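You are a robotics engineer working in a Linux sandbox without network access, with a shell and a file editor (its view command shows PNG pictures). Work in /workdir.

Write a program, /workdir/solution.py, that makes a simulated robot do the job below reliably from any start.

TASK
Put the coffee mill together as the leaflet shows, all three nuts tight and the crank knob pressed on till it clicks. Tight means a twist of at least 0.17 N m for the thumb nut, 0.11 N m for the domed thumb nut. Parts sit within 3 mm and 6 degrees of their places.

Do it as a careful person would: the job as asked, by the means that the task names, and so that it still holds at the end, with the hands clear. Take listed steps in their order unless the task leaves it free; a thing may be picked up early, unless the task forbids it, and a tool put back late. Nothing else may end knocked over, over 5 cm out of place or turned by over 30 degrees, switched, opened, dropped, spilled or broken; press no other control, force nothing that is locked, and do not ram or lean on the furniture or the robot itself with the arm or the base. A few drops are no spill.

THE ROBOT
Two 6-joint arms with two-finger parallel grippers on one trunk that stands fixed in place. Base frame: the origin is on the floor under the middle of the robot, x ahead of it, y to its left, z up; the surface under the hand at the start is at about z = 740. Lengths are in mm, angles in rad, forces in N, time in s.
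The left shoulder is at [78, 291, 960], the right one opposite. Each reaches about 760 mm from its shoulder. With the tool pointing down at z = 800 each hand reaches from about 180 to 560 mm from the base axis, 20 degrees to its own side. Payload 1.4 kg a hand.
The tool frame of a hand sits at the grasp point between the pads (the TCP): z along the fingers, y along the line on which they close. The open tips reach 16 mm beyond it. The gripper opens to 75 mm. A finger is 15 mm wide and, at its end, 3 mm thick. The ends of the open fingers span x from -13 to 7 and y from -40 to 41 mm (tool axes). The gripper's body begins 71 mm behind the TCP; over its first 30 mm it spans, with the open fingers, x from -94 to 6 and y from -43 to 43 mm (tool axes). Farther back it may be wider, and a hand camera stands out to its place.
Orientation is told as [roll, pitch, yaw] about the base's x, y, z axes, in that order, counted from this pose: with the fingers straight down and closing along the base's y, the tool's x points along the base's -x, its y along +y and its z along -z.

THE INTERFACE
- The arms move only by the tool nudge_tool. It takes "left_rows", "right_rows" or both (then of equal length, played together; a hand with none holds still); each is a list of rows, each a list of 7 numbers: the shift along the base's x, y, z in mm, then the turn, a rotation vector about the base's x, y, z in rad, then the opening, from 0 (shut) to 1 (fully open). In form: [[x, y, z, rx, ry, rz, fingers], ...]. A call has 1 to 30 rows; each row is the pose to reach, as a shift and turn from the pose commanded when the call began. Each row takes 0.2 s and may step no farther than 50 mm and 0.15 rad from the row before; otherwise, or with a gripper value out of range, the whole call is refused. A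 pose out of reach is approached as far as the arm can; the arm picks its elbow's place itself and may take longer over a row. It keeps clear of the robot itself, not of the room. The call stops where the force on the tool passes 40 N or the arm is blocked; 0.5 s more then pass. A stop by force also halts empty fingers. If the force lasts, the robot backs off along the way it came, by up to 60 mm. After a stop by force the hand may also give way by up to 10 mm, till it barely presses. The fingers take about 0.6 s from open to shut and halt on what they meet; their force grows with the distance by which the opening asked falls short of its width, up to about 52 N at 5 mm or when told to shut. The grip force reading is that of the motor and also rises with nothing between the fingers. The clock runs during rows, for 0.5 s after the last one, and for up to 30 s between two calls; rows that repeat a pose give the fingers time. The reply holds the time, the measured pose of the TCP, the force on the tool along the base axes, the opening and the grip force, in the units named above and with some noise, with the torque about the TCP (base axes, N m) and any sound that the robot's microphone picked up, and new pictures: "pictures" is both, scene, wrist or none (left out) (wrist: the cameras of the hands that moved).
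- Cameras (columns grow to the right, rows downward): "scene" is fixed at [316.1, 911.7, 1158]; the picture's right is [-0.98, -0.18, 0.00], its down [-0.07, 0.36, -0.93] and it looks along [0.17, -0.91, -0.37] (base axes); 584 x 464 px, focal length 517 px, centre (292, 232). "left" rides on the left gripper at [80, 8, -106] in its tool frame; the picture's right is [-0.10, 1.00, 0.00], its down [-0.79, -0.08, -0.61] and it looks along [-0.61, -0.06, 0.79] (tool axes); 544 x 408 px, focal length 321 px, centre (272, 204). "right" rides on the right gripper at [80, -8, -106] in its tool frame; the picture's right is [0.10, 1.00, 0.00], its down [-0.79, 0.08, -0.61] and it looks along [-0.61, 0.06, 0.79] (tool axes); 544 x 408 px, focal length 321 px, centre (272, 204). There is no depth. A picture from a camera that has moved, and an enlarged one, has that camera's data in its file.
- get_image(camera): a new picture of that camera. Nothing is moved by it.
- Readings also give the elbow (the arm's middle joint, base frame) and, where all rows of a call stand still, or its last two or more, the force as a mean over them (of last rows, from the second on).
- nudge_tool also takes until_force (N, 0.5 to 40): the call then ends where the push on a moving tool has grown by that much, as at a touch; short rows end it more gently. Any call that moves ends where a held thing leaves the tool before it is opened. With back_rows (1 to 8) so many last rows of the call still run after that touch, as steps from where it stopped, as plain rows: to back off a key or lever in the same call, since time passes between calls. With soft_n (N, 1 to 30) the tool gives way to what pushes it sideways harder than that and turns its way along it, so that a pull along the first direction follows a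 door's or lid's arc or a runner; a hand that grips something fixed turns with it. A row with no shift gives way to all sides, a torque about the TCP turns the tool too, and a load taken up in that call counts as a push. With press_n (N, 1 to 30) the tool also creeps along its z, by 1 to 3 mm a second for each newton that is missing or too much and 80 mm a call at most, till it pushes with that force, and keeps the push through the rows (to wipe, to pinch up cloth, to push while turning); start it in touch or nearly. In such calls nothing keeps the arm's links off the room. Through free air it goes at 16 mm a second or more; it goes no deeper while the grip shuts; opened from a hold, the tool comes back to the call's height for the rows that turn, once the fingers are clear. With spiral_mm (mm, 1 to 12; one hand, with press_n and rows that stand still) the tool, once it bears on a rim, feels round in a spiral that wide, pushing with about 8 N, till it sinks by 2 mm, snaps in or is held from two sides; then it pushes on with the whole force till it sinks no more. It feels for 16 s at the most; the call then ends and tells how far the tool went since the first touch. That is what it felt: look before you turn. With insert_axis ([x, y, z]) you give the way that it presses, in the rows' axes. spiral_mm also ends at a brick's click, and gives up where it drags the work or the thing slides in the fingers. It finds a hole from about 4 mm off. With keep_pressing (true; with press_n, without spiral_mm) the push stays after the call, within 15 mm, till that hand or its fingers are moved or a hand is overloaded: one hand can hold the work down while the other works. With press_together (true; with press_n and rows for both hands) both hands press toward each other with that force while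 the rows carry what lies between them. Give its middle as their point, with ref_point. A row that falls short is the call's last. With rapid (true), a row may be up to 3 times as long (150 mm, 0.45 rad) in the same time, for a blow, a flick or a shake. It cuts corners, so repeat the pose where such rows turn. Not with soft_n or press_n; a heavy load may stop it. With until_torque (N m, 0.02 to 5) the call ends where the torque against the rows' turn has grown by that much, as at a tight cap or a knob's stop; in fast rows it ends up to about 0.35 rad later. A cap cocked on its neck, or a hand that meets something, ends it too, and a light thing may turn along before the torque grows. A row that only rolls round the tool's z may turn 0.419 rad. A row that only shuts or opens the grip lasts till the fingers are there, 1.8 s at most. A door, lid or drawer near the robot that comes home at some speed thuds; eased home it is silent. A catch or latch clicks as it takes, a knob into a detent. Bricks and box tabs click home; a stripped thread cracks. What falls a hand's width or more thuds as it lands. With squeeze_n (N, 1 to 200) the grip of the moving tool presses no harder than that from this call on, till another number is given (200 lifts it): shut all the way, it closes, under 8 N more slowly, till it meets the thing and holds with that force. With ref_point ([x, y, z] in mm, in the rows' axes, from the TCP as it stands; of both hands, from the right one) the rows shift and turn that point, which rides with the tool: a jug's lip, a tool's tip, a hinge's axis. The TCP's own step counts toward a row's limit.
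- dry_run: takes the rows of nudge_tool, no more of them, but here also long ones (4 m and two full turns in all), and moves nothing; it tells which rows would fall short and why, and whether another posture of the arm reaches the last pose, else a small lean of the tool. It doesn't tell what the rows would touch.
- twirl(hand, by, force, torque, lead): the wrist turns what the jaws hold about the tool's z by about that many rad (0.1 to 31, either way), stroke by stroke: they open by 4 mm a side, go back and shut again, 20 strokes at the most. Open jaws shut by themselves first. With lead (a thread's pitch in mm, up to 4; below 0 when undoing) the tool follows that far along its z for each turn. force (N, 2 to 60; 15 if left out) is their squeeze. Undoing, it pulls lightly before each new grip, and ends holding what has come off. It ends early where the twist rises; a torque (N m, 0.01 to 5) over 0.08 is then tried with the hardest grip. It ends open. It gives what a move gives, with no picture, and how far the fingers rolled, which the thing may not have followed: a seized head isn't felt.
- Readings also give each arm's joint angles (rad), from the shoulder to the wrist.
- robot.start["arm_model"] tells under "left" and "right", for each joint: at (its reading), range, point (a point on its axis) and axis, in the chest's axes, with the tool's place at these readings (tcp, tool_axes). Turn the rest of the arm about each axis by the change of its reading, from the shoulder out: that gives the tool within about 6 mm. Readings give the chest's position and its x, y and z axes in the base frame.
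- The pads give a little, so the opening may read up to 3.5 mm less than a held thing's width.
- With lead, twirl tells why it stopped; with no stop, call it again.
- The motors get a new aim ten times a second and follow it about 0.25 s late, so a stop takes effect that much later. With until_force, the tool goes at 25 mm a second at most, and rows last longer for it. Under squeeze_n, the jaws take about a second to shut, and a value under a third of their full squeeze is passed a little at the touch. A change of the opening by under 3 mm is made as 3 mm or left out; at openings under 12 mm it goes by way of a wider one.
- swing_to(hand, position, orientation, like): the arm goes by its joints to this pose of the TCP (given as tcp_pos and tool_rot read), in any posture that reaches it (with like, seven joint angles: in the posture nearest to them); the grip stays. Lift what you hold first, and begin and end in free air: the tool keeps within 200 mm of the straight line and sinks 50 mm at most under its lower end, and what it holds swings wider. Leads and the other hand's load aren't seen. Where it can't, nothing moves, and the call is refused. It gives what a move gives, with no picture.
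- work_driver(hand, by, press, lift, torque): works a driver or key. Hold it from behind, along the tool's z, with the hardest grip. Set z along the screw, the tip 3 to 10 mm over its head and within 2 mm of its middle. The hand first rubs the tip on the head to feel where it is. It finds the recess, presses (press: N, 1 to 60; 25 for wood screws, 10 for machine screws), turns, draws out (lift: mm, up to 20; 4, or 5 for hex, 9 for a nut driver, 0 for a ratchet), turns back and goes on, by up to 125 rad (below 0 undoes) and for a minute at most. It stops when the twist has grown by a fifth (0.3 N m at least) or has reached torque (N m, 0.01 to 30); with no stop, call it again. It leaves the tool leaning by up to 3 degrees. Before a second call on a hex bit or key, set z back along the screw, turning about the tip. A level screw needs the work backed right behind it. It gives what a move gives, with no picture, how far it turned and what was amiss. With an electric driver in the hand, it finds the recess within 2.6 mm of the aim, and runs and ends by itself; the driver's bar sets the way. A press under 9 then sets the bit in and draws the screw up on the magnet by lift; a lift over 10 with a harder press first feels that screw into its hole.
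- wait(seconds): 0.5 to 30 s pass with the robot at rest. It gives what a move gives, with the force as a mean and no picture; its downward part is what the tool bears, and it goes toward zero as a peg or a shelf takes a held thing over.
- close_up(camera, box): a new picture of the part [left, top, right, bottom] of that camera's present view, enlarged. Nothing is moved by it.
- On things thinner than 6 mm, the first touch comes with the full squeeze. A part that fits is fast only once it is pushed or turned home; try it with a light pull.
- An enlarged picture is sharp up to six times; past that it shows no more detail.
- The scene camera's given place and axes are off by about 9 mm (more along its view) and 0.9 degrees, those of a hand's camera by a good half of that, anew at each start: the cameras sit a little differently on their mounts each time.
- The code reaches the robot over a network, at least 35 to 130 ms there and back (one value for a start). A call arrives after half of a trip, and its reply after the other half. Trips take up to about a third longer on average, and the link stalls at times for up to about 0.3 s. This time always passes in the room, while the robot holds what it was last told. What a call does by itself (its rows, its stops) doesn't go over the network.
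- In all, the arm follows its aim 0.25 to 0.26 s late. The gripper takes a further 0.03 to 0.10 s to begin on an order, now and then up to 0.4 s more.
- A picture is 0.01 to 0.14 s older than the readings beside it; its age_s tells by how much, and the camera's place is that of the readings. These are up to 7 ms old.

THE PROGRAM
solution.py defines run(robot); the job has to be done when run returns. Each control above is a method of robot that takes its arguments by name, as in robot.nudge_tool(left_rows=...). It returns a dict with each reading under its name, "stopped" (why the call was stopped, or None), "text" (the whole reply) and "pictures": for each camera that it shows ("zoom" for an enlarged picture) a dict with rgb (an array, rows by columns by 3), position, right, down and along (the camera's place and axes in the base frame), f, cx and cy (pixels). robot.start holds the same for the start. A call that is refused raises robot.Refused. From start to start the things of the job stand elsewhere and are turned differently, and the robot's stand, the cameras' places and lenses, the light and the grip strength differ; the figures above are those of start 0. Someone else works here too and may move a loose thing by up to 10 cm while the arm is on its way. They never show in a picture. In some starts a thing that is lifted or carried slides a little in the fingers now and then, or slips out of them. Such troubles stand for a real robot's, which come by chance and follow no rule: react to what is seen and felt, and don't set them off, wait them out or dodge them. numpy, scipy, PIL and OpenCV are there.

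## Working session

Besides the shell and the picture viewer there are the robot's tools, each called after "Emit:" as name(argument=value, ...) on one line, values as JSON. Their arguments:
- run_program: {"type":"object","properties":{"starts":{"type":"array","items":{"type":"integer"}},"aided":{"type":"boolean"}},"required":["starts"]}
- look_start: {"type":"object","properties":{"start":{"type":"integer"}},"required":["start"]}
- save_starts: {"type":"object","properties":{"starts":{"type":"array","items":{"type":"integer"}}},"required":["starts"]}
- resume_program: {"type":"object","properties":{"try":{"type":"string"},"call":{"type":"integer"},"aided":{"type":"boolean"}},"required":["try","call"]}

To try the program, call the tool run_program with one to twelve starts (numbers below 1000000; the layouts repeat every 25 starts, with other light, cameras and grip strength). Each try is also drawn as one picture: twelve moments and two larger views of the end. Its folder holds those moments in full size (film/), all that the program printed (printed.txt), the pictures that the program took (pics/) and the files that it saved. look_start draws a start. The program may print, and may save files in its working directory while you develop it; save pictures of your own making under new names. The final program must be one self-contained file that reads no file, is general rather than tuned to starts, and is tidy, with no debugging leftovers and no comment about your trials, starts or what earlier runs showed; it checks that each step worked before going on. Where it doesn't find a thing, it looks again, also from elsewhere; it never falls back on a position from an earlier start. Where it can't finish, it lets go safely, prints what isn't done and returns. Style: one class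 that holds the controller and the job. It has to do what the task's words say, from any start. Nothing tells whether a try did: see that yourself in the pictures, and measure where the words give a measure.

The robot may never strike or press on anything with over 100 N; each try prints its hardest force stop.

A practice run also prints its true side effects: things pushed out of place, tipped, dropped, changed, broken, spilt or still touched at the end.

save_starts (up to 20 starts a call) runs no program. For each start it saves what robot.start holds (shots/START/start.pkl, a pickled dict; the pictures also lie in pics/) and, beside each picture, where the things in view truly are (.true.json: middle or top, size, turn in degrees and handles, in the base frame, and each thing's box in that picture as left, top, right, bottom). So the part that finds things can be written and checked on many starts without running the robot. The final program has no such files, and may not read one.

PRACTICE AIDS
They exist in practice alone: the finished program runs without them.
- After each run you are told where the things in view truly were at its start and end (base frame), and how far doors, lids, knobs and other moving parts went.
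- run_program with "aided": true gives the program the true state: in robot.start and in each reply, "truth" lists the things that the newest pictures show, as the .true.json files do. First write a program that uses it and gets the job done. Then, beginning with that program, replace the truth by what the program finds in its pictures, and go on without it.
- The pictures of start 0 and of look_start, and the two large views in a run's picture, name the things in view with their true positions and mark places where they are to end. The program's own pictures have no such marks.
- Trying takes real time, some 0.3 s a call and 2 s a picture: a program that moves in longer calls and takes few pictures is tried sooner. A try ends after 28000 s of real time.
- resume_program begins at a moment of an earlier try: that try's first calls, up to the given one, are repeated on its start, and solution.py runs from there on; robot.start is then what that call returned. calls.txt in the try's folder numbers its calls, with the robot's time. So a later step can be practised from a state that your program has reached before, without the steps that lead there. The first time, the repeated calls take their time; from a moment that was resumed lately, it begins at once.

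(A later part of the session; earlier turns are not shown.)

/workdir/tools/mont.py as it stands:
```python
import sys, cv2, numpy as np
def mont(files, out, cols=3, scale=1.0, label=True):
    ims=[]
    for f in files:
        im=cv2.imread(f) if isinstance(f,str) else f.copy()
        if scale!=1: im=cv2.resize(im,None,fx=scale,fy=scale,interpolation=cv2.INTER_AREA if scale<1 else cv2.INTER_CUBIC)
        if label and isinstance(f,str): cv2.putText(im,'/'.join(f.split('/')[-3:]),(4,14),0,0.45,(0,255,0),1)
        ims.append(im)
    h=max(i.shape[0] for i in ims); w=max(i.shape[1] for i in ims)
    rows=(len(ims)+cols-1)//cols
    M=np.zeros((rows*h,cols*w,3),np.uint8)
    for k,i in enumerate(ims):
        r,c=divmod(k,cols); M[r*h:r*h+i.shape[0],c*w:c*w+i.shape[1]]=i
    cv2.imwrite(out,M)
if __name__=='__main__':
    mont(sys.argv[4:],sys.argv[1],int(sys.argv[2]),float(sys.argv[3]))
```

Emit:
run_program(starts=[200,201,202,203,204,205,206,207,208,209,210,211], aided=false)

```text
start 200: the program ran to its end; ended at 1592 s after 836 calls; force stops 0; side effects: none; picture: runs/054_start200/film.png
truly, at the start (base frame, mm): coffee mill case middle [565.0, 148.0, 794.0], turned -173.0 degrees; mill drawer middle [289.0, 30.0, 763.0], turned 0.0 degrees; grinding ring middle [458.0, 10.0, 752.0], turned 143.0 degrees; spindle middle [569.0, -70.0, 813.0], turned -82.0 degrees; hopper middle [544.0, 337.0, 760.0], turned 159.0 degrees; hopper lid middle [353.0, 297.0, 751.0], turned 176.0 degrees; bush middle [440.0, 155.0, 745.0], turned -73.0 degrees; setting wheel middle [389.0, 178.0, 744.0], turned 92.0 degrees; crank middle [350.0, 409.0, 750.0], turned 85.0 degrees; washer middle [518.0, -77.0, 774.0], turned -82.0 degrees;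 thumb nut middle [378.0, -7.0, 752.0], turned 32.0 degrees; thumb nut middle [690.0, -98.0, 752.0], turned -8.0 degrees; domed thumb nut middle [369.0, -67.0, 751.0], turned -6.0 degrees; crank knob middle [301.0, -71.0, 757.0], turned 166.0 degrees; bamboo rail middle [315.0, -405.0, 751.0], turned -90.0 degrees; bamboo rail middle [373.0, -405.0, 751.0], turned -90.0 degrees
truly, at the end (base frame, mm): coffee mill case middle [336.0, 62.0, 794.0], turned -133.0 degrees; mill drawer middle [312.0, 84.0, 773.0], turned -133.0 degrees; hopper middle [335.0, 62.0, 850.0], turned 47.0 degrees; hopper lid middle [335.0, 62.0, 875.0], turned 133.0 degrees; setting wheel middle [335.0, 61.0, 900.0], turned 152.0 degrees; crank middle [307.0, 30.0, 911.0], turned -132.0 degrees; thumb nut middle [338.0, -12.0, 846.0], turned -4.0 degrees; thumb nut middle [334.0, 135.0, 846.0], turned 74.0 degrees; domed thumb nut middle [335.0, 61.0, 929.0], turned 13.0 degrees; crank knob middle [277.0, -3.0, 920.0], turned 152.0 degrees; bamboo rail middle [315.0, -405.0, 751.0], turned -90.0 degrees; bamboo rail middle [373.0, -405.0, 751.0], turned -90.0 degrees; bamboo peg middle [365.0, -199.0, 790.0], turned -90.0 degrees; bamboo peg middle [407.0, -199.0, 790.0], turned -90.0 degrees; bamboo peg middle [365.0, -155.0, 790.0], turned -90.0 degrees; bamboo peg middle [449.0, -199.0, 790.0], turned -90.0 degrees
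The coffee mill is put together.

start 201: the program ran to its end; ended at 1796 s after 905 calls; force stops 0; side effects: none; picture: runs/054_start201/film.png
truly, at the start (base frame, mm): coffee mill case middle [531.0, 86.0, 794.0], turned 81.0 degrees; mill drawer middle [371.0, 74.0, 763.0], turned 1.0 degrees; grinding ring middle [437.0, -56.0, 752.0], turned 104.0 degrees; spindle middle [680.0, -116.0, 813.0], turned -100.0 degrees; hopper middle [608.0, 293.0, 760.0], turned -166.0 degrees; hopper lid middle [441.0, 258.0, 751.0], turned 89.0 degrees; bush middle [531.0, -187.0, 745.0], turned 178.0 degrees; setting wheel middle [456.0, -169.0, 744.0], turned 76.0 degrees; crank middle [360.0, 231.0, 750.0], turned 101.0 degrees; washer middle [629.0, -107.0, 774.0], turned -100.0 degrees; thumb nut middle [349.0, -121.0, 752.0], turned 128.0 degrees; thumb nut middle [674.0, 27.0, 752.0], turned 58.0 degrees; domed thumb nut middle [413.0, 185.0, 751.0], turned 0.0 degrees; crank knob middle [541.0, -49.0, 757.0], turned 37.0 degrees; bamboo peg middle [415.0, -255.0, 790.0], turned -90.0 degrees; bamboo peg middle [415.0, -299.0, 790.0], turned -90.0 degrees
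truly, at the end (base frame, mm): coffee mill case middle [366.0, 121.0, 794.0], turned -118.0 degrees; hopper middle [365.0, 121.0, 850.0], turned -118.0 degrees; hopper lid middle [366.0, 122.0, 875.0], turned 57.0 degrees; setting wheel middle [365.0, 121.0, 900.0], turned 131.0 degrees; crank middle [347.0, 84.0, 912.0], turned -117.0 degrees; thumb nut middle [388.0, 51.0, 846.0], turned 107.0 degrees; domed thumb nut middle [366.0, 121.0, 929.0], turned -39.0 degrees; crank knob middle [327.0, 44.0, 921.0], turned 74.0 degrees; bamboo rail middle [365.0, -505.0, 751.0], turned -90.0 degrees; bamboo peg middle [415.0, -299.0, 790.0], turned -90.0 degrees; bamboo rail middle [423.0, -505.0, 751.0], turned -90.0 degrees; bamboo peg middle [415.0, -255.0, 790.0], turned -90.0 degrees; bamboo peg middle [457.0, -299.0, 790.0], turned -90.0 degrees; bamboo peg middle [457.0, -255.0, 790.0], turned -90.0 degrees; bamboo peg middle [499.0, -299.0, 790.0], turned -90.0 degrees; bamboo peg middle [499.0, -255.0, 790.0], turned -90.0 degrees
drawer: stopped in row 7 (right hand): the held thing left the tool; the commanded pose is now the measured one
crank: the fingers missed the crank
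crank: the crank does not show in the hand as it should
crank: the crank is not where it was
crank: the crank is not where it was
crank: the crank is not where it was
The coffee mill is put together.

start 202: the program ran to its end; ended at 1570 s after 792 calls; force stops 0; side effects: none; picture: runs/054_start202/film.png
truly, at the start (base frame, mm): coffee mill case middle [456.0, 35.0, 794.0], turned -8.0 degrees; mill drawer middle [317.0, 74.0, 763.0], turned 5.0 degrees; grinding ring middle [307.0, -54.0, 752.0], turned -30.0 degrees; spindle middle [541.0, -113.0, 813.0], turned -94.0 degrees; hopper middle [510.0, 316.0, 760.0], turned -123.0 degrees; hopper lid middle [358.0, 220.0, 751.0], turned -2.0 degrees; bush middle [633.0, -200.0, 745.0], turned 1.0 degrees; setting wheel middle [581.0, 22.0, 744.0], turned -69.0 degrees; crank middle [238.0, 225.0, 750.0], turned -81.0 degrees; washer middle [490.0, -110.0, 774.0], turned -94.0 degrees; thumb nut middle [371.0, -96.0, 752.0], turned 5.0 degrees; thumb nut middle [569.0, -45.0, 752.0], turned 47.0 degrees; domed thumb nut middle [235.0, 59.0, 751.0], turned -152.0 degrees; crank knob middle [427.0, -107.0, 757.0], turned -125.0 degrees; bamboo peg middle [315.0, -255.0, 790.0], turned -90.0 degrees; bamboo peg middle [357.0, -255.0, 790.0], turned -90.0 degrees
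truly, at the end (base frame, mm): coffee mill case middle [373.0, 123.0, 794.0], turned -118.0 degrees; mill drawer middle [344.0, 137.0, 773.0], turned -118.0 degrees; hopper middle [372.0, 123.0, 850.0], turned -118.0 degrees; hopper lid middle [373.0, 123.0, 875.0], turned -13.0 degrees; setting wheel middle [372.0, 122.0, 900.0], turned -94.0 degrees; crank middle [354.0, 85.0, 911.0], turned -116.0 degrees; thumb nut middle [395.0, 53.0, 846.0], turned 0.0 degrees; thumb nut middle [351.0, 193.0, 846.0], turned 86.0 degrees; domed thumb nut middle [372.0, 122.0, 929.0], turned -88.0 degrees; crank knob middle [335.0, 45.0, 920.0], turned -107.0 degrees; bamboo peg middle [315.0, -299.0, 790.0], turned -90.0 degrees; bamboo rail middle [265.0, -505.0, 751.0], turned -90.0 degrees; bamboo peg middle [357.0, -299.0, 790.0], turned -90.0 degrees; bamboo rail middle [323.0, -505.0, 751.0], turned -90.0 degrees; bamboo peg middle [315.0, -255.0, 790.0], turned -90.0 degrees; bamboo peg middle [399.0, -299.0, 790.0], turned -90.0 degrees
The coffee mill is put together.

start 203: the program ran to its end; ended at 1767 s after 915 calls; force stops 0; side effects: none; picture: runs/054_start203/film.png
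truly, at the start (base frame, mm): coffee mill case middle [530.0, 189.0, 794.0], turned 26.0 degrees; mill drawer middle [338.0, 198.0, 763.0], turned -102.0 degrees; grinding ring middle [610.0, 8.0, 752.0], turned 34.0 degrees; spindle middle [516.0, -33.0, 813.0], turned -114.0 degrees; hopper middle [514.0, 369.0, 760.0], turned 2.0 degrees; hopper lid middle [388.0, 354.0, 751.0], turned -91.0 degrees; bush middle [263.0, 397.0, 745.0], turned 161.0 degrees; setting wheel middle [319.0, 102.0, 744.0], turned 164.0 degrees; crank middle [306.0, 323.0, 750.0], turned -95.0 degrees; washer middle [468.0, -11.0, 774.0], turned -114.0 degrees; thumb nut middle [301.0, -136.0, 752.0], turned -146.0 degrees; domed thumb nut middle [397.0, 18.0, 751.0], turned -33.0 degrees; crank knob middle [300.0, 0.0, 757.0], turned 52.0 degrees; bamboo rail middle [315.0, -405.0, 751.0], turned -90.0 degrees; bamboo rail middle [373.0, -405.0, 751.0], turned -90.0 degrees; bamboo peg middle [365.0, -199.0, 790.0], turned -90.0 degrees
truly, at the end (base frame, mm): coffee mill case middle [337.0, 131.0, 794.0], turned -126.0 degrees; mill drawer middle [311.0, 150.0, 773.0], turned -126.0 degrees; hopper middle [336.0, 131.0, 850.0], turned -126.0 degrees; hopper lid middle [336.0, 131.0, 875.0], turned -141.0 degrees; bush middle [336.0, 131.0, 891.0], turned 70.0 degrees; setting wheel middle [336.0, 130.0, 900.0], turned 161.0 degrees; crank middle [309.0, 98.0, 910.0], turned -129.0 degrees; washer middle [335.0, 130.0, 916.0], turned -82.0 degrees; thumb nut middle [349.0, 59.0, 846.0], turned -126.0 degrees; thumb nut middle [325.0, 204.0, 846.0], turned 131.0 degrees; domed thumb nut middle [335.0, 130.0, 930.0], turned -70.0 degrees; crank knob middle [281.0, 63.0, 919.0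], turned 41.0 degrees; bamboo peg middle [407.0, -155.0, 790.0], turned -90.0 degrees; spindle block middle [492.0, -22.0, 756.0], turned -114.0 degrees; bamboo peg middle [365.0, -199.0, 790.0], turned -90.0 degrees; bamboo peg middle [449.0, -155.0, 790.0], turned -90.0 degrees
knob: the knob is not on the crank
knob: the right arm fell short
knob: the right arm fell short
knob: the right arm fell short
knob: the right arm fell short
knob: the right arm fell short
knob: the right arm fell short
knob: the right arm fell short
knob: the right arm fell short
knob: the right arm fell short
knob: the right arm fell short
knob: the right arm fell short
knob: the right arm fell short
knob: the right arm fell short
Giving up: the knob could not be dealt with.
tidying up: the right arm fell short
tidying up: the right arm fell short
tidying up: the right arm fell short
tidying up: the right arm fell short
Not done: crank, knob.

start 204: the program ran to its end; ended at 1663 s after 889 calls; force stops 0; side effects: none; picture: runs/054_start204/film.png
truly, at the start (base frame, mm): coffee mill case middle [455.0, 105.0, 794.0], turned 155.0 degrees; mill drawer middle [233.0, 53.0, 763.0], turned 173.0 degrees; grinding ring middle [213.0, -110.0, 752.0], turned -44.0 degrees; spindle middle [362.0, -66.0, 813.0], turned -64.0 degrees; hopper middle [463.0, 317.0, 760.0], turned 109.0 degrees; hopper lid middle [317.0, 279.0, 751.0], turned -83.0 degrees; setting wheel middle [285.0, 182.0, 744.0], turned -36.0 degrees; crank middle [201.0, 299.0, 750.0], turned -131.0 degrees; washer middle [315.0, -89.0, 774.0], turned -64.0 degrees; thumb nut middle [520.0, -61.0, 752.0], turned 19.0 degrees; thumb nut middle [307.0, 122.0, 752.0], turned 123.0 degrees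; domed thumb nut middle [574.0, -193.0, 751.0], turned -174.0 degrees; crank knob middle [438.0, -44.0, 757.0], turned 147.0 degrees; bamboo peg middle [307.0, -255.0, 790.0], turned -90.0 degrees; bamboo peg middle [265.0, -255.0, 790.0], turned -90.0 degrees; bamboo peg middle [349.0, -255.0, 790.0], turned -90.0 degrees
truly, at the end (base frame, mm): coffee mill case middle [345.0, 99.0, 794.0], turned -117.0 degrees; mill drawer middle [317.0, 114.0, 773.0], turned -117.0 degrees; hopper middle [344.0, 99.0, 850.0], turned 62.0 degrees; hopper lid middle [345.0, 99.0, 875.0], turned -129.0 degrees; bush middle [345.0, 99.0, 891.0], turned -55.0 degrees; setting wheel middle [344.0, 98.0, 900.0], turned 4.0 degrees; crank middle [325.0, 61.0, 911.0], turned -117.0 degrees; thumb nut middle [323.0, 169.0, 846.0], turned 44.0 degrees; thumb nut middle [368.0, 29.0, 846.0], turned 62.0 degrees; domed thumb nut middle [344.0, 97.0, 929.0], turned -124.0 degrees; crank knob middle [305.0, 21.0, 919.0], turned 118.0 degrees; bamboo peg middle [265.0, -299.0, 790.0], turned -90.0 degrees; bamboo peg middle [307.0, -299.0, 790.0], turned -90.0 degrees; bamboo rail middle [215.0, -505.0, 751.0], turned -90.0 degrees; bamboo rail middle [273.0, -505.0, 751.0], turned -90.0 degrees; bamboo peg middle [349.0, -299.0, 790.0], turned -90.0 degrees
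The coffee mill is put together.

start 205: the program ran to its end; ended at 1495 s after 806 calls; force stops 0; side effects: none; picture: runs/054_start205/film.png
truly, at the start (base frame, mm): coffee mill case middle [576.0, 189.0, 794.0], turned -91.0 degrees; mill drawer middle [408.0, 165.0, 763.0], turned -155.0 degrees; grinding ring middle [365.0, 46.0, 752.0], turned 22.0 degrees; spindle middle [527.0, 42.0, 813.0], turned -87.0 degrees; hopper middle [637.0, 348.0, 760.0], turned -3.0 degrees; hopper lid middle [499.0, 331.0, 751.0], turned -81.0 degrees; bush middle [408.0, 294.0, 745.0], turned -22.0 degrees; setting wheel middle [454.0, -29.0, 744.0], turned -161.0 degrees; crank middle [370.0, 366.0, 750.0], turned -147.0 degrees; washer middle [475.0, 39.0, 774.0], turned -87.0 degrees; thumb nut middle [376.0, -16.0, 752.0], turned -8.0 degrees; thumb nut middle [634.0, -88.0, 752.0], turned 157.0 degrees; domed thumb nut middle [579.0, -41.0, 751.0], turned -151.0 degrees; crank knob middle [353.0, -106.0, 757.0], turned 56.0 degrees; bamboo rail middle [365.0, -405.0, 751.0], turned -90.0 degrees; bamboo rail middle [423.0, -405.0, 751.0], turned -90.0 degrees
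truly, at the end (base frame, mm): coffee mill case middle [358.0, 134.0, 794.0], turned -116.0 degrees; mill drawer middle [328.0, 147.0, 773.0], turned -115.0 degrees; hopper middle [357.0, 134.0, 850.0], turned -116.0 degrees; hopper lid middle [357.0, 134.0, 875.0], turned -108.0 degrees; bush middle [357.0, 133.0, 891.0], turned -34.0 degrees; setting wheel middle [357.0, 133.0, 900.0], turned 175.0 degrees; crank middle [340.0, 95.0, 911.0], turned -115.0 degrees; thumb nut middle [382.0, 64.0, 846.0], turned -27.0 degrees; thumb nut middle [333.0, 203.0, 846.0], turned -155.0 degrees; domed thumb nut middle [358.0, 132.0, 930.0], turned -93.0 degrees; crank knob middle [322.0, 54.0, 919.0], turned 74.0 degrees; bamboo rail middle [365.0, -405.0, 751.0], turned -90.0 degrees; bamboo rail middle [423.0, -405.0, 751.0], turned -90.0 degrees; bamboo peg middle [415.0, -199.0, 790.0], turned -90.0 degrees; bamboo peg middle [457.0, -199.0, 790.0], turned -90.0 degrees; bamboo peg middle [415.0, -155.0, 790.0], turned -90.0 degrees
The coffee mill is put together.

start 206: the program ran to its end; ended at 1522 s after 793 calls; force stops 0; side effects: none; picture: runs/054_start206/film.png
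truly, at the start (base frame, mm): coffee mill case middle [424.0, 47.0, 794.0], turned -99.0 degrees; mill drawer middle [282.0, 70.0, 763.0], turned 1.0 degrees; grinding ring middle [364.0, -98.0, 752.0], turned -122.0 degrees; spindle middle [481.0, -218.0, 813.0], turned -74.0 degrees; hopper middle [499.0, 235.0, 760.0], turned 103.0 degrees; hopper lid middle [350.0, 195.0, 751.0], turned -172.0 degrees; bush middle [280.0, -45.0, 745.0], turned -95.0 degrees; setting wheel middle [549.0, -71.0, 744.0], turned 52.0 degrees; crank middle [255.0, 224.0, 750.0], turned -108.0 degrees; washer middle [431.0, -231.0, 774.0], turned -74.0 degrees; thumb nut middle [251.0, -290.0, 752.0], turned -105.0 degrees; thumb nut middle [452.0, -69.0, 752.0], turned 134.0 degrees; domed thumb nut middle [340.0, -201.0, 751.0], turned 163.0 degrees; crank knob middle [279.0, -188.0, 757.0], turned 19.0 degrees; bamboo peg middle [315.0, -305.0, 790.0], turned -90.0 degrees; bamboo peg middle [357.0, -305.0, 790.0], turned -90.0 degrees
truly, at the end (base frame, mm): coffee mill case middle [347.0, 83.0, 794.0], turned -126.0 degrees; mill drawer middle [320.0, 101.0, 773.0], turned -126.0 degrees; hopper middle [346.0, 84.0, 850.0], turned 54.0 degrees; hopper lid middle [347.0, 83.0, 875.0], turned 166.0 degrees; setting wheel middle [347.0, 83.0, 900.0], turned 74.0 degrees; crank middle [323.0, 49.0, 912.0], turned -126.0 degrees; thumb nut middle [335.0, 156.0, 846.0], turned -135.0 degrees; thumb nut middle [358.0, 11.0, 846.0], turned 106.0 degrees; domed thumb nut middle [347.0, 83.0, 929.0], turned -161.0 degrees; crank knob middle [297.0, 13.0, 921.0], turned 43.0 degrees; bamboo peg middle [315.0, -349.0, 790.0], turned -90.0 degrees; bamboo peg middle [357.0, -349.0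, 790.0], turned -90.0 degrees; bamboo peg middle [315.0, -305.0, 790.0], turned -90.0 degrees; bamboo peg middle [357.0, -305.0, 790.0], turned -90.0 degrees; bamboo peg middle [399.0, -349.0, 790.0], turned -90.0 degrees; bamboo rail middle [265.0, -555.0, 751.0], turned -90.0 degrees
The coffee mill is put together.

start 207: the program ran to its end; ended at 1602 s after 833 calls; force stops 0; side effects: none; picture: runs/054_start207/film.png
truly, at the start (base frame, mm): coffee mill case middle [510.0, 56.0, 794.0], turned -102.0 degrees; mill drawer middle [308.0, 51.0, 763.0], turned 3.0 degrees; grinding ring middle [323.0, -171.0, 752.0], turned 58.0 degrees; spindle middle [535.0, -157.0, 813.0], turned -77.0 degrees; hopper middle [495.0, 234.0, 760.0], turned 92.0 degrees; hopper lid middle [351.0, 254.0, 751.0], turned -144.0 degrees; bush middle [393.0, -46.0, 745.0], turned -121.0 degrees; setting wheel middle [380.0, 7.0, 744.0], turned 180.0 degrees; crank middle [260.0, 264.0, 750.0], turned -86.0 degrees; washer middle [484.0, -169.0, 774.0], turned -77.0 degrees; thumb nut middle [258.0, -157.0, 752.0], turned 174.0 degrees; thumb nut middle [479.0, -88.0, 752.0], turned 8.0 degrees; domed thumb nut middle [387.0, 133.0, 751.0], turned -134.0 degrees; crank knob middle [397.0, -112.0, 757.0], turned -3.0 degrees; bamboo peg middle [315.0, -255.0, 790.0], turned -90.0 degrees; bamboo peg middle [357.0, -255.0, 790.0], turned -90.0 degrees
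truly, at the end (base frame, mm): coffee mill case middle [347.0, 69.0, 794.0], turned -133.0 degrees; mill drawer middle [324.0, 91.0, 773.0], turned -133.0 degrees; hopper middle [346.0, 69.0, 850.0], turned 47.0 degrees; hopper lid middle [346.0, 68.0, 875.0], turned -172.0 degrees; bush middle [346.0, 68.0, 891.0], turned -168.0 degrees; setting wheel middle [345.0, 67.0, 901.0], turned 105.0 degrees; crank middle [317.0, 36.0, 910.0], turned -133.0 degrees; thumb nut middle [350.0, -5.0, 846.0], turned 150.0 degrees; thumb nut middle [345.0, 142.0, 846.0], turned 17.0 degrees; domed thumb nut middle [345.0, 66.0, 930.0], turned -37.0 degrees; crank knob middle [286.0, 4.0, 918.0], turned -18.0 degrees; bamboo rail middle [265.0, -505.0, 751.0], turned -90.0 degrees; bamboo peg middle [315.0, -299.0, 790.0], turned -90.0 degrees; bamboo rail middle [323.0, -505.0, 751.0], turned -90.0 degrees; bamboo peg middle [357.0, -299.0, 790.0], turned -90.0 degrees; bamboo peg middle [315.0, -255.0, 790.0], turned -90.0 degrees
The coffee mill is put together.

start 208: the program ran to its end; ended at 1555 s after 775 calls; force stops 0; side effects: none; picture: runs/054_start208/film.png
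truly, at the start (base frame, mm): coffee mill case middle [479.0, 80.0, 794.0], turned -94.0 degrees; mill drawer middle [318.0, 94.0, 763.0], turned -144.0 degrees; grinding ring middle [416.0, -49.0, 752.0], turned -160.0 degrees; spindle middle [610.0, -76.0, 813.0], turned -78.0 degrees; hopper middle [563.0, 370.0, 760.0], turned 52.0 degrees; hopper lid middle [400.0, 300.0, 751.0], turned -177.0 degrees; bush middle [598.0, 60.0, 745.0], turned 42.0 degrees; setting wheel middle [306.0, -74.0, 744.0], turned 10.0 degrees; crank middle [296.0, 301.0, 750.0], turned -101.0 degrees; washer middle [559.0, -86.0, 774.0], turned -78.0 degrees; thumb nut middle [559.0, 193.0, 752.0], turned -34.0 degrees; thumb nut middle [633.0, 14.0, 752.0], turned 1.0 degrees; domed thumb nut middle [515.0, -151.0, 751.0], turned 15.0 degrees; crank knob middle [336.0, 206.0, 757.0], turned 160.0 degrees; bamboo peg middle [365.0, -205.0, 790.0], turned -90.0 degrees; bamboo peg middle [407.0, -205.0, 790.0], turned -90.0 degrees
truly, at the end (base frame, mm): coffee mill case middle [368.0, 88.0, 794.0], turned -95.0 degrees; mill drawer middle [336.0, 91.0, 773.0], turned -95.0 degrees; hopper middle [367.0, 89.0, 850.0], turned 85.0 degrees; hopper lid middle [368.0, 89.0, 875.0], turned 151.0 degrees; bush middle [368.0, 89.0, 891.0], turned 52.0 degrees; setting wheel middle [368.0, 88.0, 900.0], turned 39.0 degrees; crank middle [366.0, 47.0, 912.0], turned -93.0 degrees; washer middle [368.0, 88.0, 916.0], turned 43.0 degrees; thumb nut middle [415.0, 32.0, 846.0], turned -75.0 degrees; thumb nut middle [321.0, 145.0, 846.0], turned -45.0 degrees; domed thumb nut middle [368.0, 89.0, 929.0], turned 163.0 degrees; crank knob middle [363.0, 3.0, 922.0], turned -102.0 degrees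; bamboo rail middle [315.0, -455.0, 751.0], turned -90.0 degrees; bamboo rail middle [373.0, -455.0, 751.0], turned -90.0 degrees; bamboo peg middle [365.0, -249.0, 790.0], turned -90.0 degrees; bamboo peg middle [407.0, -249.0, 790.0], turned -90.0 degrees
The coffee mill is put together.

start 209: the program ran to its end; ended at 1783 s after 894 calls; force stops 0; side effects: none; picture: runs/054_start209/film.png
truly, at the start (base frame, mm): coffee mill case middle [480.0, 124.0, 794.0], turned -91.0 degrees; mill drawer middle [336.0, 137.0, 763.0], turned 3.0 degrees; grinding ring middle [390.0, 2.0, 752.0], turned -173.0 degrees; spindle middle [615.0, -96.0, 813.0], turned -68.0 degrees; hopper middle [579.0, 279.0, 760.0], turned 2.0 degrees; hopper lid middle [366.0, 281.0, 751.0], turned -109.0 degrees; bush middle [321.0, -75.0, 745.0], turned 145.0 degrees; setting wheel middle [395.0, -88.0, 744.0], turned -99.0 degrees; crank middle [461.0, 365.0, 750.0], turned 95.0 degrees; washer middle [567.0, -115.0, 774.0], turned -68.0 degrees; thumb nut middle [484.0, -127.0, 752.0], turned -135.0 degrees; thumb nut middle [620.0, -30.0, 752.0], turned -36.0 degrees; domed thumb nut middle [618.0, 21.0, 751.0], turned -75.0 degrees; crank knob middle [331.0, -144.0, 757.0], turned 97.0 degrees; bamboo peg middle [365.0, -205.0, 790.0], turned -90.0 degrees; bamboo peg middle [365.0, -249.0, 790.0], turned -90.0 degrees
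truly, at the end (base frame, mm): coffee mill case middle [369.0, 129.0, 794.0], turned -93.0 degrees; mill drawer middle [336.0, 130.0, 773.0], turned -93.0 degrees; hopper middle [368.0, 129.0, 850.0], turned -93.0 degrees; hopper lid middle [369.0, 129.0, 875.0], turned -141.0 degrees; bush middle [369.0, 130.0, 891.0], turned 171.0 degrees; setting wheel middle [368.0, 129.0, 900.0], turned -78.0 degrees; crank middle [367.0, 88.0, 912.0], turned -93.0 degrees; thumb nut middle [418.0, 75.0, 846.0], turned -127.0 degrees; thumb nut middle [319.0, 183.0, 846.0], turned -74.0 degrees; domed thumb nut middle [369.0, 129.0, 929.0], turned -77.0 degrees; crank knob middle [364.0, 43.0, 921.0], turned 151.0 degrees; bamboo rail middle [315.0, -455.0, 751.0], turned -90.0 degrees; bamboo rail middle [373.0, -455.0, 751.0], turned -90.0 degrees; bamboo peg middle [365.0, -249.0, 790.0], turned -90.0 degrees; bamboo peg middle [407.0, -249.0, 790.0], turned -90.0 degrees; bamboo peg middle [365.0, -205.0, 790.0], turned -90.0 degrees
ring: something has been moved
ring: something has been moved
hopper: the hopper does not go on
The coffee mill is put together.

start 210: the program ran to its end; ended at 1723 s after 862 calls; force stops 0; side effects: none; picture: runs/054_start210/film.png
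truly, at the start (base frame, mm): coffee mill case middle [491.0, 124.0, 794.0], turned -91.0 degrees; mill drawer middle [362.0, 89.0, 763.0], turned 177.0 degrees; grinding ring middle [614.0, 131.0, 752.0], turned 173.0 degrees; spindle middle [487.0, -54.0, 813.0], turned -88.0 degrees; hopper middle [584.0, 277.0, 760.0], turned -88.0 degrees; hopper lid middle [378.0, 323.0, 751.0], turned 6.0 degrees; bush middle [449.0, -116.0, 745.0], turned 105.0 degrees; setting wheel middle [555.0, -86.0, 744.0], turned -132.0 degrees; crank middle [274.0, 318.0, 750.0], turned 75.0 degrees; washer middle [435.0, -56.0, 774.0], turned -88.0 degrees; thumb nut middle [358.0, -128.0, 752.0], turned 101.0 degrees; thumb nut middle [559.0, -22.0, 752.0], turned 136.0 degrees; domed thumb nut middle [364.0, -74.0, 751.0], turned 25.0 degrees; crank knob middle [293.0, -160.0, 757.0], turned 27.0 degrees; bamboo peg middle [365.0, -205.0, 790.0], turned -90.0 degrees; bamboo peg middle [365.0, -249.0, 790.0], turned -90.0 degrees
truly, at the end (base frame, mm): coffee mill case middle [338.0, 136.0, 794.0], turned -116.0 degrees; mill drawer middle [309.0, 150.0, 773.0], turned -116.0 degrees; hopper middle [338.0, 137.0, 850.0], turned -116.0 degrees; hopper lid middle [339.0, 137.0, 875.0], turned -24.0 degrees; setting wheel middle [339.0, 137.0, 900.0], turned -93.0 degrees; crank middle [321.0, 100.0, 912.0], turned -116.0 degrees; thumb nut middle [362.0, 66.0, 846.0], turned 80.0 degrees; thumb nut middle [315.0, 205.0, 846.0], turned 178.0 degrees; domed thumb nut middle [339.0, 138.0, 929.0], turned 51.0 degrees; crank knob middle [302.0, 60.0, 921.0], turned 59.0 degrees; bamboo rail middle [315.0, -455.0, 751.0], turned -90.0 degrees; bamboo rail middle [373.0, -455.0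, 751.0], turned -90.0 degrees; bamboo peg middle [365.0, -249.0, 790.0], turned -90.0 degrees; bamboo peg middle [407.0, -249.0, 790.0], turned -90.0 degrees; bamboo peg middle [365.0, -205.0, 790.0], turned -90.0 degrees; bamboo peg middle [449.0, -249.0, 790.0], turned -90.0 degrees
The coffee mill is put together.

start 211: the program ran to its end; ended at 1618 s after 816 calls; force stops 0; side effects: none; picture: runs/054_start211/film.png
truly, at the start (base frame, mm): coffee mill case middle [429.0, 78.0, 794.0], turned -91.0 degrees; mill drawer middle [263.0, 79.0, 763.0], turned -1.0 degrees; grinding ring middle [322.0, -50.0, 752.0], turned -121.0 degrees; spindle middle [491.0, -157.0, 813.0], turned -70.0 degrees; hopper middle [521.0, 248.0, 760.0], turned 73.0 degrees; hopper lid middle [364.0, 225.0, 751.0], turned -142.0 degrees; bush middle [556.0, 23.0, 745.0], turned -17.0 degrees; setting wheel middle [371.0, -189.0, 744.0], turned 132.0 degrees; crank middle [253.0, 250.0, 750.0], turned -72.0 degrees; washer middle [443.0, -175.0, 774.0], turned -70.0 degrees; thumb nut middle [524.0, -42.0, 752.0], turned 131.0 degrees; thumb nut middle [256.0, -38.0, 752.0], turned -168.0 degrees; domed thumb nut middle [552.0, 91.0, 751.0], turned 29.0 degrees; crank knob middle [577.0, -96.0, 757.0], turned 59.0 degrees; bamboo peg middle [315.0, -255.0, 790.0], turned -90.0 degrees; bamboo peg middle [357.0, -255.0, 790.0], turned -90.0 degrees
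truly, at the end (base frame, mm): coffee mill case middle [342.0, 112.0, 794.0], turned -118.0 degrees; mill drawer middle [314.0, 127.0, 773.0], turned -118.0 degrees; hopper middle [342.0, 113.0, 850.0], turned 62.0 degrees; hopper lid middle [342.0, 112.0, 875.0], turned -163.0 degrees; bush middle [342.0, 112.0, 891.0], turned -36.0 degrees; setting wheel middle [342.0, 111.0, 900.0], turned -170.0 degrees; crank middle [323.0, 74.0, 911.0], turned -118.0 degrees; thumb nut middle [321.0, 183.0, 846.0], turned 158.0 degrees; thumb nut middle [364.0, 42.0, 846.0], turned -173.0 degrees; domed thumb nut middle [342.0, 111.0, 929.0], turned 46.0 degrees; crank knob middle [302.0, 35.0, 920.0], turned 30.0 degrees; bamboo peg middle [315.0, -299.0, 790.0], turned -90.0 degrees; bamboo rail middle [265.0, -505.0, 751.0], turned -90.0 degrees; bamboo rail middle [323.0, -505.0, 751.0], turned -90.0 degrees; bamboo peg middle [357.0, -299.0, 790.0], turned -90.0 degrees; bamboo peg middle [315.0, -255.0, 790.0], turned -90.0 degrees
crank: stopped in row 5 (left hand): the held thing left the tool; the commanded pose is now the measured one
The coffee mill is put together.
```

```bash
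cd /workdir
tail -n 75 runs/054_start203/calls.txt | cut -c1-260; ls runs/054_start203 runs/054_start203/pics | tail -n 40
```

```text
841 1632.5 s nudge_tool
842 1633.8 s nudge_tool
843 1635.4 s nudge_tool
844 1636.5 s nudge_tool
845 1638.8 s nudge_tool
846 1639.7 s close_up
847 1643.4 s close_up
848 1644.5 s close_up
849 1652.6 s nudge_tool
850 1659.0 s nudge_tool
851 1659.1 s get_image
852 1659.7 s close_up
853 1661.5 s nudge_tool
854 1663.4 s nudge_tool
855 1665.4 s nudge_tool
856 1666.3 s nudge_tool
857 1667.1 s nudge_tool
858 1669.2 s nudge_tool
859 1669.3 s close_up
860 1673.2 s nudge_tool
861 1673.4 s close_up
862 1674.3 s close_up
863 1678.0 s close_up
864 1679.2 s close_up
865 1681.9 s nudge_tool
866 1683.3 s nudge_tool
867 1684.6 s nudge_tool
868 1685.9 s nudge_tool
869 1687.1 s nudge_tool
870 1689.0 s nudge_tool
871 1691.2 s nudge_tool
872 1692.7 s nudge_tool
873 1694.0 s nudge_tool
874 1694.2 s close_up
875 1696.2 s nudge_tool
876 1697.3 s nudge_tool
877 1699.3 s nudge_tool
878 1700.2 s close_up
879 1704.2 s close_up
880 1705.5 s close_up
881 1707.0 s close_up
882 1710.3 s nudge_tool
883 1710.9 s close_up
884 1713.7 s close_up
885 1714.7 s close_up
886 1720.6 s nudge_tool
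887 1727.6 s nudge_tool
888 1729.6 s nudge_tool
889 1730.4 s close_up
890 1733.5 s close_up
891 1734.8 s close_up
892 1737.7 s nudge_tool
893 1739.8 s nudge_tool
894 1744.8 s nudge_tool
895 1745.7 s nudge_tool
896 1746.5 s nudge_tool
897 1747.4 s nudge_tool
898 1748.5 s nudge_tool
899 1750.2 s nudge_tool
900 1751.2 s nudge_tool
901 1752.2 s nudge_tool
902 1753.2 s nudge_tool
903 1754.2 s nudge_tool
904 1755.3 s nudge_tool
905 1756.3 s nudge_tool
906 1757.3 s nudge_tool
907 1758.3 s nudge_tool
908 1759.4 s nudge_tool
909 1760.4 s nudge_tool
910 1761.4 s nudge_tool
911 1762.4 s nudge_tool
912 1763.4 s nudge_tool
913 1764.3 s nudge_tool
914 1765.5 s nudge_tool
915 1766.4 s nudge_tool
905_zoom.json
905_zoom.png
906_zoom.json
906_zoom.png
909_left.json
909_left.png
910_zoom.json
910_zoom.png
918_zoom.json
918_zoom.png
920_zoom.json
920_zoom.png
921_zoom.json
921_zoom.png
922_zoom.json
922_zoom.png
923_zoom.json
923_zoom.png
933_zoom.json
933_zoom.png
937_zoom.json
937_zoom.png
938_zoom.json
938_zoom.png
939_zoom.json
939_zoom.png
940_zoom.json
940_zoom.png
942_zoom.json
942_zoom.png
943_zoom.json
943_zoom.png
944_zoom.json
944_zoom.png
948_zoom.json
948_zoom.png
949_zoom.json
949_zoom.png
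950_zoom.json
950_zoom.png
```

View /workdir/runs/054_start203/film.png

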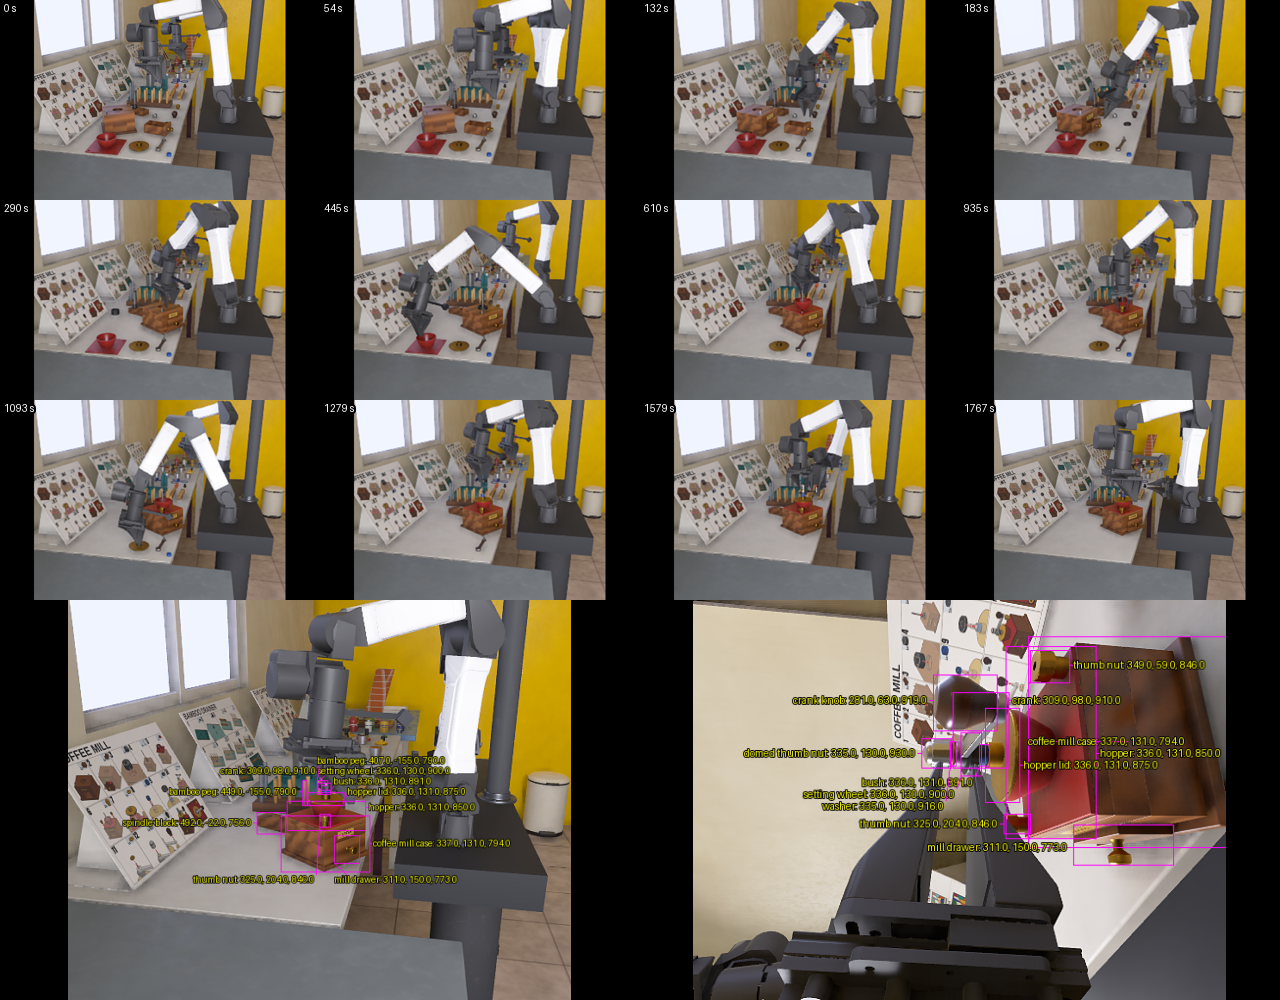

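```bash
cd /workdir/runs/054_start203 && cat printed.txt | head; ls film; python ../../tools/mont.py /tmp/m.png 3 0.8 pics/942_zoom.png pics/943_zoom.png pics/944_zoom.png pics/948_zoom.png pics/949_zoom.png pics/950_zoom.png; cat pics/948_zoom.json; ls
```

```text
knob: the knob is not on the crank
knob: the right arm fell short
knob: the right arm fell short
knob: the right arm fell short
knob: the right arm fell short
knob: the right arm fell short
knob: the right arm fell short
knob: the right arm fell short
knob: the right arm fell short
knob: the right arm fell short
00_0s.png
01_54s.png
02_132s.png
03_183s.png
04_290s.png
05_445s.png
06_610s.png
07_935s.png
08_1093s.png
09_1279s.png
10_1579s.png
11_1767s.png
{"position": [143.1, -62.0, 936.5], "right": [-0.0961, -0.0229, -0.9951], "down": [-0.8646, 0.4973, 0.0721], "along": [0.4932, 0.8673, -0.0676], "f": 524.6, "cx": 114.4, "cy": 309.4, "age_s": 0.034}calls.txt
film
film.png
pics
printed.txt
solution.py
```

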